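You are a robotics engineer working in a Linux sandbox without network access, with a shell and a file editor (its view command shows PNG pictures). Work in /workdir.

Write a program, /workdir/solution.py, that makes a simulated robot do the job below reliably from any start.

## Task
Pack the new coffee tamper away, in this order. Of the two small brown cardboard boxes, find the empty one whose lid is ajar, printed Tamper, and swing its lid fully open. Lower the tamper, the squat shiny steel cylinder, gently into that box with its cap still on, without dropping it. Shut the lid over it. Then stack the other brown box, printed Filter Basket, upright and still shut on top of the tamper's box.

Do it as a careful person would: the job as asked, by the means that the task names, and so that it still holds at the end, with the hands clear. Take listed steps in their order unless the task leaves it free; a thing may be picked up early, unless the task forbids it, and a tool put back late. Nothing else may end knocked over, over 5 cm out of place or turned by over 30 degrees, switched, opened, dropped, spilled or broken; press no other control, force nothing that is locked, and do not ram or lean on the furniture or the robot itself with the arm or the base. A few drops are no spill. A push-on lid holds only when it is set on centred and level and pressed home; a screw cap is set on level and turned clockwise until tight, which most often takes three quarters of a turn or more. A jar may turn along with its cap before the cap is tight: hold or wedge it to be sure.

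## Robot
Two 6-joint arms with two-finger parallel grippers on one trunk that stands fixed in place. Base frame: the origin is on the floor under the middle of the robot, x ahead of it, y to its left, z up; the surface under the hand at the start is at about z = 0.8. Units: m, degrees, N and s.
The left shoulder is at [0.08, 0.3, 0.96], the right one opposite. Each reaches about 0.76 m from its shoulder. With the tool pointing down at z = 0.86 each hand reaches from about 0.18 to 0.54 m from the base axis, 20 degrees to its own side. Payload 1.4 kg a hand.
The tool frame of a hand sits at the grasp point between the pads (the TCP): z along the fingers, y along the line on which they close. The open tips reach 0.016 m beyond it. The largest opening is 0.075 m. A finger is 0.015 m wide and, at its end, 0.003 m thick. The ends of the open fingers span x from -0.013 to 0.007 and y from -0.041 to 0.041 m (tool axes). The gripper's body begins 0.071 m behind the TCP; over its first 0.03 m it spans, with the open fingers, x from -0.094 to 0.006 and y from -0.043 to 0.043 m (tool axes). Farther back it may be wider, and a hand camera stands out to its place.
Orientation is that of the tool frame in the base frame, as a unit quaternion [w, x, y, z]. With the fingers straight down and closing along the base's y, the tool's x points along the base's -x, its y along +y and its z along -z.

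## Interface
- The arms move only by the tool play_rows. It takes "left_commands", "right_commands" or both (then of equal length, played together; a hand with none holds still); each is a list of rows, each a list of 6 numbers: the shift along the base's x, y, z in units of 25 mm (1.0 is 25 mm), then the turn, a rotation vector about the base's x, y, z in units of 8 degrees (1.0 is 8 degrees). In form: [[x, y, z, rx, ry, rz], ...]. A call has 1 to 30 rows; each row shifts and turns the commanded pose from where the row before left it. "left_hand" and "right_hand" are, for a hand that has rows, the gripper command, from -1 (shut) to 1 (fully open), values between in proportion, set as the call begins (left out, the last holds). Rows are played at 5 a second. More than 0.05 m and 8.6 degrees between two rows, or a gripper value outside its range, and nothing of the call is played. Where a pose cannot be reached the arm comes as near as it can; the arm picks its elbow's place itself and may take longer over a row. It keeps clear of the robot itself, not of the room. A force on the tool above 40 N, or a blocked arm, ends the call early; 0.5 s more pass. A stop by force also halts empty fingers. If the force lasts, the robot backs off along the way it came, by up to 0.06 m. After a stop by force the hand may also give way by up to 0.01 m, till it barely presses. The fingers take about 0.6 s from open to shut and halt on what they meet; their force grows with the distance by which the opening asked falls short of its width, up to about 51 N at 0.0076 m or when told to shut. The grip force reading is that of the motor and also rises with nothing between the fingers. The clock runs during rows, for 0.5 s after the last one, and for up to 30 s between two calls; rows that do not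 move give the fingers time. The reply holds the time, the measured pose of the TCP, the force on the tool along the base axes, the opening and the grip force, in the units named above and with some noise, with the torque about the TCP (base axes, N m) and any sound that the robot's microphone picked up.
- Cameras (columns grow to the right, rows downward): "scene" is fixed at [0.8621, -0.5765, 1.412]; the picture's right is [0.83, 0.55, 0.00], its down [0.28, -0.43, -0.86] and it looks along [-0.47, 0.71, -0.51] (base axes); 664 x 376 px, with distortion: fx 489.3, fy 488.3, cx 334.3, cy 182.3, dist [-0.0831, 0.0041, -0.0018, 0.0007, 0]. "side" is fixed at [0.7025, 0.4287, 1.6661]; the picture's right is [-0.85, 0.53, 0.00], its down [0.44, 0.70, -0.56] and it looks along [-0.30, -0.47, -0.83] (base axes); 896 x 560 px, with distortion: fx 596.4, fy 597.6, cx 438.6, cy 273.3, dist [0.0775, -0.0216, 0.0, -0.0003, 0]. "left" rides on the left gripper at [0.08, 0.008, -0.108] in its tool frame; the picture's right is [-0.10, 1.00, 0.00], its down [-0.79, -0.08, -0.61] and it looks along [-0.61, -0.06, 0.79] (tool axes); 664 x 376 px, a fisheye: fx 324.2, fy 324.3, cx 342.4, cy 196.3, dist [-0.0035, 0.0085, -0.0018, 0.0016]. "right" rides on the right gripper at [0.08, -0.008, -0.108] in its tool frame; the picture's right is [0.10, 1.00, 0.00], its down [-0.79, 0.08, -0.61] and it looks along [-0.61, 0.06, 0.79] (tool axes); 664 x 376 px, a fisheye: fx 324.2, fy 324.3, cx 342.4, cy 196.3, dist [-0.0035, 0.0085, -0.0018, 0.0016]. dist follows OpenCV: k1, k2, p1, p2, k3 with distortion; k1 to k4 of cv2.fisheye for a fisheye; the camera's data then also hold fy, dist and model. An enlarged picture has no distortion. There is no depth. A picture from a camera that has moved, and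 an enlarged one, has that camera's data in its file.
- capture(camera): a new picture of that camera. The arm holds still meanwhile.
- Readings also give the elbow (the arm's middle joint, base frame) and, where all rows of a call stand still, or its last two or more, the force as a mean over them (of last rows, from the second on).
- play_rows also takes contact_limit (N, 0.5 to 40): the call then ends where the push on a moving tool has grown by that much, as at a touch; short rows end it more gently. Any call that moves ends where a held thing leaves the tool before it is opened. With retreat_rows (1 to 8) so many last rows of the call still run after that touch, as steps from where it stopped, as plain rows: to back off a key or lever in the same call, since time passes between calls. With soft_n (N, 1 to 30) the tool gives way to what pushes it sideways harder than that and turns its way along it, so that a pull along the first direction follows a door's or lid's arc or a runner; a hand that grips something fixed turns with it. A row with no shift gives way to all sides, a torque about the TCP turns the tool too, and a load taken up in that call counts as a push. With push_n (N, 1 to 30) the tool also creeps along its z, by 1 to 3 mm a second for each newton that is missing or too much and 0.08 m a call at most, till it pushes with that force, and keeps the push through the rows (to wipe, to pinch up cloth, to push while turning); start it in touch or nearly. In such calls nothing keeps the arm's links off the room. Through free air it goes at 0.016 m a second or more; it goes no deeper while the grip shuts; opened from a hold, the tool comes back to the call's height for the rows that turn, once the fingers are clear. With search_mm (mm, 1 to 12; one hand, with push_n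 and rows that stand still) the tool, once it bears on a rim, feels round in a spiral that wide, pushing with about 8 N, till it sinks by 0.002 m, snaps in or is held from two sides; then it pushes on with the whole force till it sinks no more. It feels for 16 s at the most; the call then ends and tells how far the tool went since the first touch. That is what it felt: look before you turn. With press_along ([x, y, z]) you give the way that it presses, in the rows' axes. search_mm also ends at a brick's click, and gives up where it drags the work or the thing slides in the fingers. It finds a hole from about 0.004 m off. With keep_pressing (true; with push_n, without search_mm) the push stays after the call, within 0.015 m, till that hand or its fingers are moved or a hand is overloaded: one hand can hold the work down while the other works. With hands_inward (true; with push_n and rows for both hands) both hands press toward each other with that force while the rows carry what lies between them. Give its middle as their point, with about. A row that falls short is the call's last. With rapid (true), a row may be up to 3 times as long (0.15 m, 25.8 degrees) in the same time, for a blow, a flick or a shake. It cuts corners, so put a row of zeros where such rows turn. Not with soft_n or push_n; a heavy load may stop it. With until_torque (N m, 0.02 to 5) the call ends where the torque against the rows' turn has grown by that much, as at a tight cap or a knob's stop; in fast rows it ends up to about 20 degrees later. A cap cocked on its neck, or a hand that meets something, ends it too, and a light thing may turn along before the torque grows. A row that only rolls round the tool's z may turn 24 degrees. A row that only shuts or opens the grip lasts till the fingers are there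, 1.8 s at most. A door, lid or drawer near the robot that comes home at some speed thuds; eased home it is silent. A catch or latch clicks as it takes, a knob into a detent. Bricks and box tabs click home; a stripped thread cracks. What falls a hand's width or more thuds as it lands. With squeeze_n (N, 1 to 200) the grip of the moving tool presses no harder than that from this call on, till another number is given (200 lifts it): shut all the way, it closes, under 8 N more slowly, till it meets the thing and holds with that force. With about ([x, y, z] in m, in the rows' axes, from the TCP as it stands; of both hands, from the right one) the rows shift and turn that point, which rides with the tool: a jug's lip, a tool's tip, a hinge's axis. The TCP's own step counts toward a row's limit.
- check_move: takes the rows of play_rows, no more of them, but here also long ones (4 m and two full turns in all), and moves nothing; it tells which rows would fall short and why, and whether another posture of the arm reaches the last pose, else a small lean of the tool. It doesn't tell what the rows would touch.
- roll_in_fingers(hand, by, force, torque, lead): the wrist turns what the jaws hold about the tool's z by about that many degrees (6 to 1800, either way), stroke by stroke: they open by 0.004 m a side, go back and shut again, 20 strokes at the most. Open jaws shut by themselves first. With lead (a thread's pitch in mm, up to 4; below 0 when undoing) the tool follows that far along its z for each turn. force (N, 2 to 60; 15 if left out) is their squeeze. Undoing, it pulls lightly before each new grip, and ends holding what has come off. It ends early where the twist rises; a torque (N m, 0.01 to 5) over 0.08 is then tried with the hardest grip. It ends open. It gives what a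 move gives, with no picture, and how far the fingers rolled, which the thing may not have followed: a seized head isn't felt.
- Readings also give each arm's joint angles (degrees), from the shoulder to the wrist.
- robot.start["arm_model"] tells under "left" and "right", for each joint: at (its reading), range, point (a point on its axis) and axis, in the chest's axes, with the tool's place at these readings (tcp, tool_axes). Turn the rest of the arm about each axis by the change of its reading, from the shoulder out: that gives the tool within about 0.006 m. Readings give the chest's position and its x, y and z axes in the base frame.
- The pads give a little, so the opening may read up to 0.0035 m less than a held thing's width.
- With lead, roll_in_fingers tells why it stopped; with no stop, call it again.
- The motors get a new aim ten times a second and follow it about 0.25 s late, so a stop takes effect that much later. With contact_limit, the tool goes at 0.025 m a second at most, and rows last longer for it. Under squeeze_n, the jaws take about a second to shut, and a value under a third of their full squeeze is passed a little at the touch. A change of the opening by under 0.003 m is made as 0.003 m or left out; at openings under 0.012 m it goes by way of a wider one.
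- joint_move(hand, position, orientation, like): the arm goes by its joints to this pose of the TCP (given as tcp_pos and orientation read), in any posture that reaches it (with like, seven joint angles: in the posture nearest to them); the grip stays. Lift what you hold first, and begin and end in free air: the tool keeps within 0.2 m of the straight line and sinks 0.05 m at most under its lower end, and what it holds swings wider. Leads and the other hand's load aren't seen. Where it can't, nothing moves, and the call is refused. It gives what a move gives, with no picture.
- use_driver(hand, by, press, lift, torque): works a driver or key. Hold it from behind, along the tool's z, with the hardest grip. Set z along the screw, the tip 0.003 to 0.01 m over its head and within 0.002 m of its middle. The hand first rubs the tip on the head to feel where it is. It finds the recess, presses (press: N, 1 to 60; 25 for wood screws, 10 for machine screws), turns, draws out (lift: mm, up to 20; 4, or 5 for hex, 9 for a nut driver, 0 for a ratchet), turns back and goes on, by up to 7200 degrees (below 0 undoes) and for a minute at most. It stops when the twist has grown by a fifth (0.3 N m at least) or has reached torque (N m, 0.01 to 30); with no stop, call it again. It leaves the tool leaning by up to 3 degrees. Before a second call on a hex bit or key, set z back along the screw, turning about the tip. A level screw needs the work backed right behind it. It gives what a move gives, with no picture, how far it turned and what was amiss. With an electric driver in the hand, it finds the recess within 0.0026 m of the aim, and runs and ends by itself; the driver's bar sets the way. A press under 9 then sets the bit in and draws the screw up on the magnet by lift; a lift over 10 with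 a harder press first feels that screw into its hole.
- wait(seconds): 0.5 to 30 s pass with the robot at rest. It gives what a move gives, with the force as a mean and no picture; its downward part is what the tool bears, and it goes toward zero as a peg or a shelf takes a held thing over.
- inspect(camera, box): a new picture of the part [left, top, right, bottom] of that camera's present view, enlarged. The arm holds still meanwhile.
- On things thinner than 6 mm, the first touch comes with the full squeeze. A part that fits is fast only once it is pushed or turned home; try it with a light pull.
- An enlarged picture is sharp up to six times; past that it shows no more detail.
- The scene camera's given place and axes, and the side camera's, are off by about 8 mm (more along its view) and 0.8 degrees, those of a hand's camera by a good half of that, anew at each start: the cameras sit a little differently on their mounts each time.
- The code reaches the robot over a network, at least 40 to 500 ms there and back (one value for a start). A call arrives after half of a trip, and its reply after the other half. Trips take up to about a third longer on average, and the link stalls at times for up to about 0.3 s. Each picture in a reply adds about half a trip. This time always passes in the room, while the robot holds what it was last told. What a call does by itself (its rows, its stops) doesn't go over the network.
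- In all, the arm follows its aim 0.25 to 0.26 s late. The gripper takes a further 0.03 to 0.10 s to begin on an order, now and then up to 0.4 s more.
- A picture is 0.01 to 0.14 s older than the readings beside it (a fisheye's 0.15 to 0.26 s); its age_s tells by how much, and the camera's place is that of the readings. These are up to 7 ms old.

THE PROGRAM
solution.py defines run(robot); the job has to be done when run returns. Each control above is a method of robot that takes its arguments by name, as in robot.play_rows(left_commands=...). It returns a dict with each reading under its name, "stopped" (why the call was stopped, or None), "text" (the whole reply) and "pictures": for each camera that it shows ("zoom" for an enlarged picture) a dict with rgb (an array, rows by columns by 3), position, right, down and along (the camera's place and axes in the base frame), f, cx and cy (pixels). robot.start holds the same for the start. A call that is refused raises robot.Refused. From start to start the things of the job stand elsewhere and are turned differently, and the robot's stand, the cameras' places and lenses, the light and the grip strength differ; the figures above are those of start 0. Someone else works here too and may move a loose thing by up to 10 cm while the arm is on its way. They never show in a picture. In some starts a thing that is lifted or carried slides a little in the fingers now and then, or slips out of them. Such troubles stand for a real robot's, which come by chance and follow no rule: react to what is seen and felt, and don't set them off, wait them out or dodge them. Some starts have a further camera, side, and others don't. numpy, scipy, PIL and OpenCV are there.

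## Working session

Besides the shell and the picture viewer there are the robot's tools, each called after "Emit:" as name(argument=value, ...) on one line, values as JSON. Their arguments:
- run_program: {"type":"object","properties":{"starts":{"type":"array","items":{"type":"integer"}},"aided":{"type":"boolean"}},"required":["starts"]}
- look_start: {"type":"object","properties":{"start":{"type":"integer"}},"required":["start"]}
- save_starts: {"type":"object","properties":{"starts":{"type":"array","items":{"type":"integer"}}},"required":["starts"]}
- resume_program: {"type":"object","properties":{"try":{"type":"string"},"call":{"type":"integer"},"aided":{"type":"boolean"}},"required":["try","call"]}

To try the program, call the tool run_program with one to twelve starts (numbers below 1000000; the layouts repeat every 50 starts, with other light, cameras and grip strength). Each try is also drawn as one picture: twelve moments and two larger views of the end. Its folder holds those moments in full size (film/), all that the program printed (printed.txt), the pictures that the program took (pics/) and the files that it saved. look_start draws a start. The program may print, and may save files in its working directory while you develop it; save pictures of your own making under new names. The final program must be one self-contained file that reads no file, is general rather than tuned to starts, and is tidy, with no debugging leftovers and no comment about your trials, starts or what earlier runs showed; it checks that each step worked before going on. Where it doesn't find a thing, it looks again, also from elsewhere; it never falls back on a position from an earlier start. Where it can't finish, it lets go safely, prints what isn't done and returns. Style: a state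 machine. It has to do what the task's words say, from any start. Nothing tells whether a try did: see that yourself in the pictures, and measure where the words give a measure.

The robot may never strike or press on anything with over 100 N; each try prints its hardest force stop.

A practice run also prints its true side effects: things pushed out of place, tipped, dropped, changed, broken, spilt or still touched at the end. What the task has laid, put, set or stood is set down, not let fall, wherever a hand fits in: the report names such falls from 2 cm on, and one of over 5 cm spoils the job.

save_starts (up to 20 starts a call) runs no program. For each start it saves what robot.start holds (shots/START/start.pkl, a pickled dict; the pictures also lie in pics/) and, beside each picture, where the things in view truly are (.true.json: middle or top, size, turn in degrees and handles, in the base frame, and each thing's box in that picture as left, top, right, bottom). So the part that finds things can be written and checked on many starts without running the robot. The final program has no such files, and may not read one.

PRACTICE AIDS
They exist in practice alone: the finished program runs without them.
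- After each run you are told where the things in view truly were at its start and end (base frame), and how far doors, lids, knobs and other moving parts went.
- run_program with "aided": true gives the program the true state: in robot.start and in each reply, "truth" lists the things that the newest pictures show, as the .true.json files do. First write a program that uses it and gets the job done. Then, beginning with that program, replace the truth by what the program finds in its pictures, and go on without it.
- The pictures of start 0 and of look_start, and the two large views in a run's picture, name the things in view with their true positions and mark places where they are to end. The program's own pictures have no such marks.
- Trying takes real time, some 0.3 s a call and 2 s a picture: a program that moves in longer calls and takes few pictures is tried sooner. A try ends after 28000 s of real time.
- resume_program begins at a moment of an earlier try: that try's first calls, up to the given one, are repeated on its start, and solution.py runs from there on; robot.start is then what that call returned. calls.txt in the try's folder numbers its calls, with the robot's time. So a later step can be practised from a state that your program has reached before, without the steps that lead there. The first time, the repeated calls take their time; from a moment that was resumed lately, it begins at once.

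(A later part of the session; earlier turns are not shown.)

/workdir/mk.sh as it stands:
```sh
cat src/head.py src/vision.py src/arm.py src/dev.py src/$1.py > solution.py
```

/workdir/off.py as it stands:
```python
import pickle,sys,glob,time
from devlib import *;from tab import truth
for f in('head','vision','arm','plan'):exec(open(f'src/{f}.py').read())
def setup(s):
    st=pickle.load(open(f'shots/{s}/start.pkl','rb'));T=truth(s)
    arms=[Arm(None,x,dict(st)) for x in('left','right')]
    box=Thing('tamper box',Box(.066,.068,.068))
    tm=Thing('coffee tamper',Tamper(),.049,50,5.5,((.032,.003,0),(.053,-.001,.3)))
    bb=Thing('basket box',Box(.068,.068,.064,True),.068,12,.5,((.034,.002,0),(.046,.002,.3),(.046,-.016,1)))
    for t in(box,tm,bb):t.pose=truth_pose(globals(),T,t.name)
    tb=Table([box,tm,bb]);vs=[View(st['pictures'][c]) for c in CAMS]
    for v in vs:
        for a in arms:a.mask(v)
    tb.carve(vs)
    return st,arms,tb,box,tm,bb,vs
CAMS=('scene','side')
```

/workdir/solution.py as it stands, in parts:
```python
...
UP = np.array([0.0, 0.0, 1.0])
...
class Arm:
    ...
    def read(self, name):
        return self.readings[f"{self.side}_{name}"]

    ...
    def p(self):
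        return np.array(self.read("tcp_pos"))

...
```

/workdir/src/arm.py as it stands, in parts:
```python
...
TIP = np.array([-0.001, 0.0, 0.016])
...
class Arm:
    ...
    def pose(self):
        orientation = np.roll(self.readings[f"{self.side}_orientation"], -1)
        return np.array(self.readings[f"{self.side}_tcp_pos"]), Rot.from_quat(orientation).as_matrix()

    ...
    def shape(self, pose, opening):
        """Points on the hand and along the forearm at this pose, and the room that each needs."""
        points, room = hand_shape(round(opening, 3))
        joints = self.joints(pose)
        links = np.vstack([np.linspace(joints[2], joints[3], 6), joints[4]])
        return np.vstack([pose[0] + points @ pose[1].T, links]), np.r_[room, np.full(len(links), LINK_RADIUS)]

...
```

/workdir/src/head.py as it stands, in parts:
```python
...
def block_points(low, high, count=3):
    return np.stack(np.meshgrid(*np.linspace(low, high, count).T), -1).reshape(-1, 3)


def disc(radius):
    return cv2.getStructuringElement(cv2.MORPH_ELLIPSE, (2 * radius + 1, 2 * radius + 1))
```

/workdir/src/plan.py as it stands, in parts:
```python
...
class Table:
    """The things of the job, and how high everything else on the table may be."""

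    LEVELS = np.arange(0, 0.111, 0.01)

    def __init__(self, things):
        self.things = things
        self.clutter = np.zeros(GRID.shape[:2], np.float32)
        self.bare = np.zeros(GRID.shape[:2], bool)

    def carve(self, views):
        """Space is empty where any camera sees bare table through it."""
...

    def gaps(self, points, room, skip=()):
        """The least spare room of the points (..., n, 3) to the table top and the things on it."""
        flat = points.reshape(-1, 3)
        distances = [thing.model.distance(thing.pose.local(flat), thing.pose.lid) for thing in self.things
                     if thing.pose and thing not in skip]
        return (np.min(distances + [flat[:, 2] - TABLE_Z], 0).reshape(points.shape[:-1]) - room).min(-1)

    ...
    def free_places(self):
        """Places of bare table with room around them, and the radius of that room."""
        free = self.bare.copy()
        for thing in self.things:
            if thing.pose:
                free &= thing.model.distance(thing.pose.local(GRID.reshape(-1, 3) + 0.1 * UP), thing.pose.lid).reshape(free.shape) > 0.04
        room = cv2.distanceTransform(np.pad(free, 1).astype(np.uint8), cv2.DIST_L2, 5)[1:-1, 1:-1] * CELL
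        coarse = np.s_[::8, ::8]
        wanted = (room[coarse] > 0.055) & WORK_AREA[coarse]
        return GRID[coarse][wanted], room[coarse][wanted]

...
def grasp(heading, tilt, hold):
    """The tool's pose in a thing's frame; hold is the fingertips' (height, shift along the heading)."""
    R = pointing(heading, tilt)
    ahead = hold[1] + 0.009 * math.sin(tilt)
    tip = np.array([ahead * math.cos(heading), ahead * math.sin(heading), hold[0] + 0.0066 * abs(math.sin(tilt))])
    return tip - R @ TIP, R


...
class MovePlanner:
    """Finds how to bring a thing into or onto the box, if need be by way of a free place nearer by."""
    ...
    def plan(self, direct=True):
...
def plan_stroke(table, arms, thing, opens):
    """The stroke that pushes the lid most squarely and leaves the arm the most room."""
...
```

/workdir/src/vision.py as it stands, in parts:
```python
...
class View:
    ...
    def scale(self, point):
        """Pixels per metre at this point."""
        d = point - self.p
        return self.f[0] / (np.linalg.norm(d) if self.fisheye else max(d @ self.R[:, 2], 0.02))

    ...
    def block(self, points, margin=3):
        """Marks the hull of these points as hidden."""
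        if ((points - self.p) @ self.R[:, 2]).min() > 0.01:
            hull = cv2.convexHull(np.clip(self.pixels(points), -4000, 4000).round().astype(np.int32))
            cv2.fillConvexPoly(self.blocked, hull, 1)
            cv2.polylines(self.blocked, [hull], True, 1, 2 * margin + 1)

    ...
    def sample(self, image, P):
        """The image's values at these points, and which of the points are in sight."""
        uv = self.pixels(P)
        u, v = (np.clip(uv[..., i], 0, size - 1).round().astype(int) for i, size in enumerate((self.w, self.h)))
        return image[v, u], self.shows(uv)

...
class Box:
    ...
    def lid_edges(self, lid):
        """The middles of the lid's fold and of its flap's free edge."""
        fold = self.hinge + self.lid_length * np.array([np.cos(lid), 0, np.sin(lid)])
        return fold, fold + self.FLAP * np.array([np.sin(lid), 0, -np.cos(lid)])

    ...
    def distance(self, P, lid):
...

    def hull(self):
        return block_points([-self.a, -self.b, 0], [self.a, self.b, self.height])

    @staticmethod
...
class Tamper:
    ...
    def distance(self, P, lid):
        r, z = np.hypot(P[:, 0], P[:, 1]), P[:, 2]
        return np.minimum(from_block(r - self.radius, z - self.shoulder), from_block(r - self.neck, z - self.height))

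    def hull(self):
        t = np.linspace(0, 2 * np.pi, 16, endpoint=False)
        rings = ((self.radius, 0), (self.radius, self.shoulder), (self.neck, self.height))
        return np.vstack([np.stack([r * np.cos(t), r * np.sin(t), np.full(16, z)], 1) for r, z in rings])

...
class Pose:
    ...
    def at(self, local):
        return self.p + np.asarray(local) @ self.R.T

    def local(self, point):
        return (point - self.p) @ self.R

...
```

View /workdir/v/m.png

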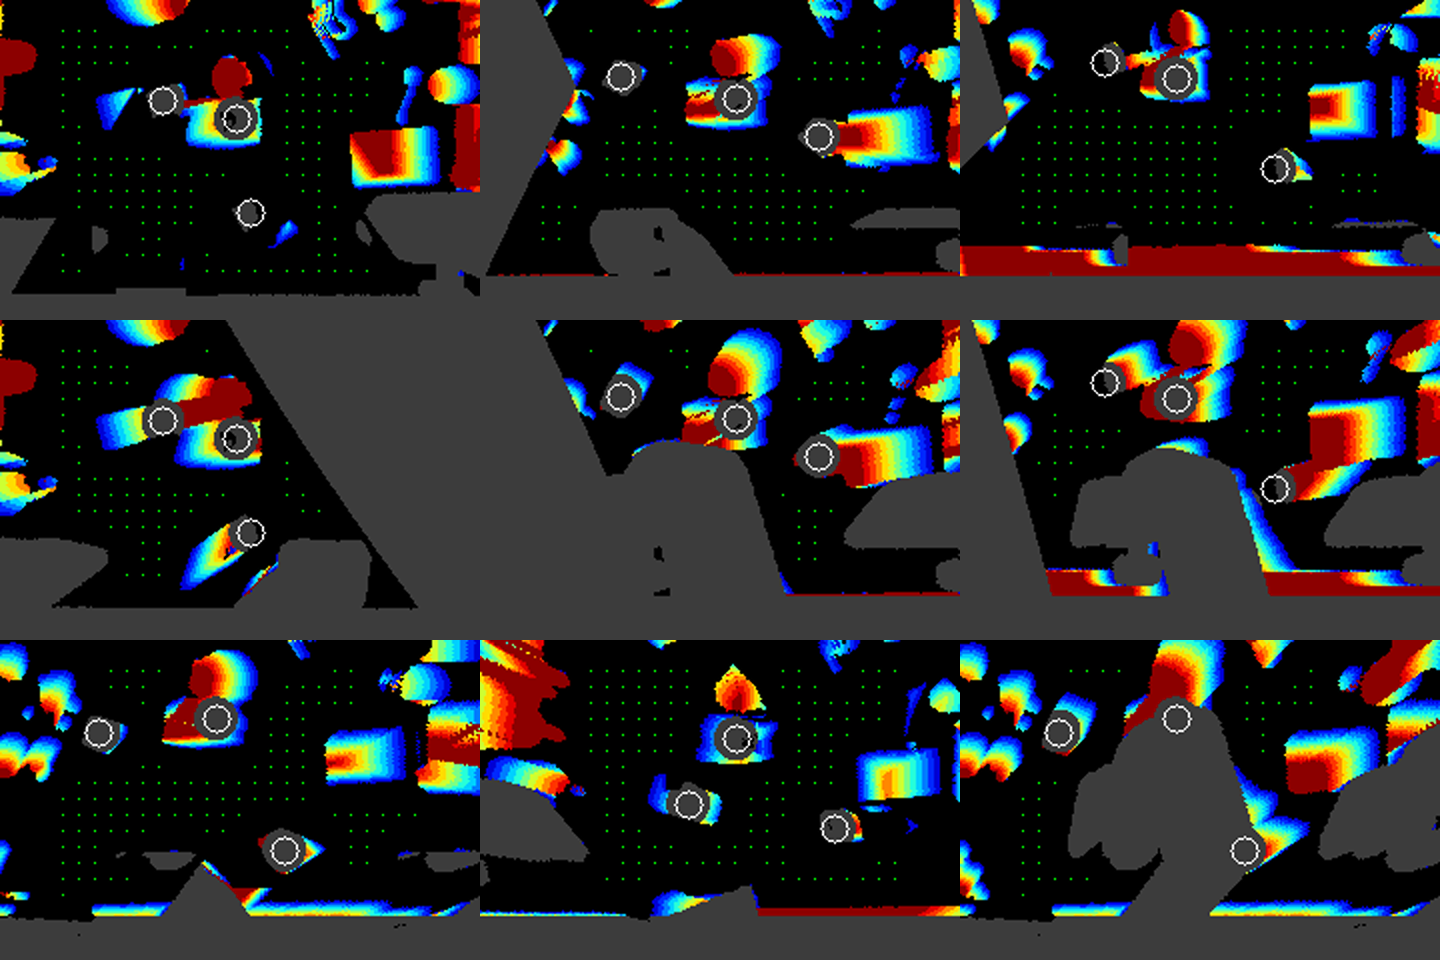

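```bash
cd /workdir; python3 - <<'E'
s=open('src/plan.py').read()
a=s.index('    LEVELS = ');b=s.index('    def gaps(')
s=s[:a]+'''    SPACE = GRID + np.arange(0, 0.111, 0.01)[:, None, None, None] * UP

    def __init__(self, things):
        self.things = things
        self.forget()

    def forget(self):
        self.empty, self.taken = np.zeros((2,) + self.SPACE.shape[:3], bool)
        self.clutter = np.zeros(GRID.shape[:2])

    def carve(self, view, within=2.0):
        """Space is empty where a camera sees bare table through it; what stays taken may be filled."""
        bare = cv2.morphologyEx(view.bare.astype(np.uint8), cv2.MORPH_CLOSE, disc(1))
        bare, shown = view.sample(cv2.erode(bare, disc(2)) > 0, self.SPACE)
        shown &= np.linalg.norm(GRID - view.p, axis=-1) < within
        self.empty |= shown & bare
        known = [thing for thing in self.things if thing.pose]
        for thing in known:
            view.block(thing.pose.at(thing.model.hull(thing.pose.lid)), round(0.02 * view.scale(thing.pose.p)))
        self.taken |= shown & ~bare & view.sample(view.bare, self.SPACE)[1]
        self.clutter = 0.01 * np.cumprod(self.taken & ~self.empty, 0).sum(0)
        for thing in known:
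            self.clutter[np.linalg.norm((GRID - thing.pose.p)[..., :2], axis=-1) < 0.055] = 0
        front_edge = np.argmax(self.empty[0].sum(1) > 2 * (self.clutter > 0).sum(1) + 10)
        self.clutter[:front_edge + 4] = 0

'''+s[b:]
s=s.replace('''        free = self.bare.copy()
        for thing in self.things:
            if thing.pose:
                free &= thing.model.distance(thing.pose.local(GRID.reshape(-1, 3) + 0.1 * UP), thing.pose.lid).reshape(free.shape) > 0.04
''','''        free = self.empty[0].astype(np.uint8)
        for thing in self.things:
            if thing.pose:
                cells = (thing.pose.at(thing.model.hull(thing.pose.lid)) - GRID[0, 0])[:, [1, 0]] / CELL
                cv2.fillConvexPoly(free, cv2.convexHull(cells.round().astype(np.int32)), 0)
''').replace("np.pad(free, 1).astype(np.uint8)","np.pad(free, 1)")
open('src/plan.py','w').write(s)
s=open('src/vision.py').read()
s=s.replace('''    def hull(self):
        return block_points([-self.a, -self.b, 0], [self.a, self.b, self.height])
''','''    def hull(self, lid=0.0):
        edges = [edge + [0, y, 0] for edge in self.lid_edges(lid) for y in (-self.b, self.b)]
        return np.vstack([block_points([-self.a, -self.b, 0], [self.a, self.b, self.height])] + edges)
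''').replace("    def hull(self):\n        t =","    def hull(self, lid=0.0):\n        t =")
open('src/vision.py','w').write(s)
s=open('off.py').read()
s=s.replace("    tb.carve(vs)\n","        tb.carve(v)\n")
open('off.py','w').write(s)
E
cat > t_plan.py <<'E'
exec(open('off.py').read())
def dm(m,th):
    if not m:return 'NONE'
    R=m.grasp[1];tilt=np.degrees(np.arcsin(-R[2,0]));tip=m.grasp[0]+R@TIP
    return '%s%3.0f h%2.0f c%4.1f%s'%(m.arm.side[0],tilt,tip[2]*1000,m.cost,'' if m.final else ' >(%.2f,%.2f)'%tuple(m.goal.p[:2]))
def ds(k):
    if not k:return 'NONE'
    return '%s t%2.0f o%3.0f %s'%(k.arm.side[0],np.degrees(np.arccos(-k.R[2,2])),np.degrees(k.overhang),'open' if k.opening else 'shut')
for s in range(int(sys.argv[1]),int(sys.argv[2])):
    st,arms,tb,box,tm,bb,vs=setup(s);t0=time.time();out=[]
    out.append(ds(plan_stroke(tb,arms,box,True)));box.pose.lid=np.radians(150)
    def mv(th):
        r=[]
        for i in range(3):
            m=MovePlanner(tb,arms,th,box).plan();r.append(dm(m,th))
            if not m or m.final:break
            th.pose=m.goal
        return ', '.join(r)
    out.append(mv(tm));tm.pose=None
    out.append(ds(plan_stroke(tb,arms,box,False)));box.pose.lid=0
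    out.append(mv(bb))
    print(s,' | '.join(out),'%.0fs'%(time.time()-t0),flush=True)
E
export OMP_NUM_THREADS=1 OPENBLAS_NUM_THREADS=1; python3 t_plan.py 0 25 > v/a.txt 2>&1 & python3 t_plan.py 25 50 > v/b.txt 2>&1; wait; cat v/a.txt v/b.txt
```

```text
0 l t30 o -6 open | r 52 h37 c 2.8 >(0.31,0.04), r 12 h54 c 0.5 | l t30 o -8 open | l 55 h39 c 0.2 1s
1 r t38 o-15 shut | r 61 h59 c 4.9 >(0.51,-0.12), r 40 h57 c 3.1 | r t46 o-37 shut | l 61 h52 c 3.7 >(0.47,-0.04), r 49 h39 c 0.2 1s
2 l t38 o  8 open | l 67 h59 c12.6 >(0.43,-0.12), r 43 h58 c 5.7 | l t38 o-15 shut | l 55 h39 c 0.6 1s
3 l t38 o -5 open | r 58 h59 c 4.0 >(0.55,-0.28), r 18 h55 c 0.6 | r t14 o-14 open | l 55 h39 c 0.3 1s
4 r t22 o-15 open | r 61 h59 c 2.4 >(0.39,0.00), r 12 h54 c 0.5 | r t14 o -4 open | l 43 h39 c 0.1 1s
5 r t14 o  0 open | r 64 h59 c 3.1 >(0.55,-0.20), r 18 h55 c 0.8 | r t14 o -8 open | l 61 h52 c 0.8 1s
6 r t14 o -0 open | l 64 h59 c 2.9 >(0.47,-0.16), r 12 h54 c 0.5 | r t14 o -7 open | l 46 h39 c 0.1 1s
7 r t22 o -5 shut | l 61 h59 c 2.4 >(0.43,-0.04), r 12 h54 c 0.5 | r t14 o -4 open | l 55 h39 c 0.5 1s
8 l t54 o  4 open | r 61 h59 c 2.6 >(0.43,0.00), r 18 h55 c 0.8 | r t22 o-10 shut | l 30 h37 c 1.6 >(0.43,0.00), r 40 h38 c 0.0 2s
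9 r t22 o -9 open | l 61 h59 c 4.4 >(0.47,-0.08), r 18 h55 c 0.6 | r t22 o -2 open | l 52 h39 c 2.0 >(0.51,-0.04), r 43 h39 c 0.0 1s
10 r t22 o -7 shut | r 64 h59 c 4.1 >(0.39,0.00), r 12 h54 c 0.6 | r t22 o -4 open | l 49 h39 c 0.2 1s
11 l t62 o  3 open | r 61 h59 c 5.3 >(0.43,0.00), r 24 h56 c 1.1 | r t22 o-10 shut | NONE 1s
12 r t22 o-13 open | r 52 h37 c 2.2 >(0.35,0.00), r 12 h54 c 0.5 | r t22 o -8 open | r 52 h39 c 0.1 1s
13 r t14 o 11 open | l 67 h59 c 7.7 >(0.47,-0.04), r 18 h55 c 0.7 | r t22 o-10 shut | l 64 h52 c11.6 1s
14 r t14 o -8 open | l 49 h58 c 3.1 >(0.43,-0.08), r 12 h54 c 0.5 | r t14 o -7 open | l 52 h39 c 0.1 1s
15 l t30 o -2 open | r 61 h59 c 2.4 >(0.35,0.04), r 12 h54 c 0.5 | r t14 o-14 open | l 52 h39 c 0.0 1s
16 l t62 o -4 open | l 61 h59 c 6.1 >(0.43,0.00), r 36 h57 c 2.5 | r t30 o-12 shut | l 61 h52 c 2.1 1s
17 r t14 o  4 open | r 64 h59 c 3.0 >(0.43,-0.04), r 12 h54 c 0.6 | r t22 o -5 shut | l 61 h52 c 0.9 1s
18 r t14 o  3 open | r 64 h59 c 3.8 >(0.47,-0.04), r 18 h55 c 0.8 | r t22 o -4 shut | l 58 h52 c 1.1 1s
19 r t62 o -2 shut | l 61 h59 c 4.4 >(0.43,-0.04), r 36 h57 c 2.3 | r t30 o-17 shut | l 55 h39 c 2.0 >(0.43,0.04), r 49 h39 c 0.1 1s
20 l t30 o -8 shut | l 61 h59 c 4.8 >(0.51,-0.04), r 24 h56 c 1.1 | r t14 o -8 open | l 46 h39 c 0.2 1s
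21 r t38 o-13 shut | l 61 h59 c 5.3 >(0.47,0.00), r 30 h56 c 1.6 | r t62 o  3 shut | l 36 h38 c 1.7 >(0.43,-0.04), r 43 h39 c 0.1 1s
22 r t30 o-17 shut | r 58 h59 c 2.8 >(0.43,-0.08), r 24 h56 c 1.1 | r t46 o  1 shut | l 52 h39 c 1.7 >(0.43,0.00), r 40 h38 c 0.1 1s
23 r t22 o-10 shut | l 67 h59 c 7.8 >(0.47,0.04), r 24 h56 c 1.1 | l t38 o-11 open | l 55 h51 c 0.7 1s
24 r t22 o -8 shut | r 61 h59 c 2.4 >(0.51,-0.28), r 12 h54 c 0.5 | l t38 o -6 open | l 52 h39 c 0.0 1s
25 r t22 o -8 shut | l 61 h59 c 2.8 >(0.43,0.04), r 18 h55 c 0.8 | r t14 o -0 open | l 49 h39 c 0.3 1s
26 r t30 o -2 open | l 46 h58 c 4.4 >(0.43,-0.20), r 24 h56 c 1.3 | r t30 o-12 open | l 61 h52 c 1.8 1s
27 r t22 o -4 open | r 52 h37 c 2.3 >(0.47,-0.24), r 12 h54 c 0.6 | r t22 o -7 open | l 61 h52 c 0.8 1s
28 r t30 o-16 shut | r 52 h37 c 2.2 >(0.39,-0.16), r 18 h55 c 0.7 | r t62 o  1 shut | l 49 h39 c 1.9 >(0.35,-0.16), r 30 h37 c 0.1 1s
29 r t22 o-10 shut | l 61 h59 c 4.1 >(0.39,-0.04), r 12 h54 c 0.5 | l t54 o-17 open | l 52 h39 c 0.2 1s
30 r t22 o -4 open | l 61 h59 c 3.7 >(0.51,0.12), l 18 h55 c 0.7 | r t22 o -7 open | l 52 h39 c 0.1 1s
31 r t14 o -5 open | r 55 h37 c 2.3 >(0.51,-0.28), r 12 h54 c 0.5 | r t14 o -3 open | l 46 h39 c 0.2 1s
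32 r t14 o  3 open | r 52 h58 c 2.6 >(0.55,-0.24), r 18 h55 c 0.7 | r t14 o -9 open | l 46 h39 c 0.2 1s
33 r t22 o  4 open | l 61 h59 c 4.2 >(0.35,0.08), r 24 h56 c 1.2 | r t22 o -3 shut | l 46 h39 c 0.1 1s
34 r t22 o-10 shut | r 52 h37 c 2.3 >(0.43,-0.12), r 12 h54 c 0.6 | r t14 o 11 open | l 40 h38 c 1.8 >(0.43,0.00), r 36 h38 c 0.2 1s
35 r t30 o -5 open | l 61 h59 c 2.5 >(0.51,0.20), l 18 h55 c 0.7 | l t22 o -8 shut | l 52 h39 c 0.1 1s
36 l t46 o-18 open | r 52 h37 c 2.6 >(0.55,-0.24), r 18 h55 c 0.7 | r t22 o -9 shut | l 52 h39 c 0.0 1s
37 r t38 o-16 open | l 49 h37 c 4.0 >(0.39,-0.16), r 36 h57 c 2.3 | r t38 o -2 open | r 52 h39 c 0.1 1s
38 r t14 o -5 open | r 55 h37 c 2.4 >(0.35,0.00), r 12 h54 c 0.5 | r t14 o -3 open | l 52 h39 c 0.0 1s
39 r t22 o -0 open | l 55 h58 c 2.5 >(0.39,0.04), r 18 h55 c 0.7 | r t22 o-11 open | r 52 h39 c 0.3 1s
40 r t14 o  7 open | r 61 h59 c 2.5 >(0.39,-0.04), r 12 h54 c 0.5 | r t22 o -8 shut | l 61 h52 c 0.9 1s
41 r t22 o -3 open | r 52 h37 c 2.2 >(0.39,-0.08), r 12 h54 c 0.5 | r t22 o -8 open | l 46 h39 c 1.7 >(0.43,0.00), r 40 h38 c 0.1 1s
42 r t14 o -8 open | l 52 h58 c 3.3 >(0.39,-0.04), r 12 h54 c 0.5 | r t14 o -7 open | l 43 h39 c 0.2 1s
43 r t30 o-13 open | r 61 h59 c 3.0 >(0.47,-0.04), r 24 h56 c 1.1 | r t30 o -2 open | l 61 h52 c 3.0 >(0.47,0.00), r 40 h38 c 0.1 1s
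44 l t38 o-15 open | r 64 h59 c 2.9 >(0.39,0.00), r 12 h54 c 0.5 | r t14 o-14 open | l 61 h52 c 0.9 1s
45 r t14 o -6 open | l 61 h59 c 2.8 >(0.39,0.04), r 18 h55 c 0.6 | r t14 o -2 open | NONE 1s
46 r t22 o -9 shut | l 61 h59 c 2.7 >(0.39,-0.04), r 12 h54 c 0.5 | r t22 o  1 open | l 61 h52 c 1.5 1s
47 r t22 o-10 shut | r 61 h59 c 2.7 >(0.43,-0.12), r 12 h54 c 0.6 | r t14 o 12 open | r 52 h39 c 0.3 1s
48 l t38 o -5 open | l 67 h59 c 7.9 >(0.55,0.00), r 30 h56 c 1.8 | r t22 o -7 shut | l 52 h39 c 0.0 1s
49 r t38 o-14 open | l 58 h59 c 6.2 >(0.35,0.00), r 36 h57 c 2.3 | l t30 o-16 shut | l 52 h39 c 0.1 1s
```

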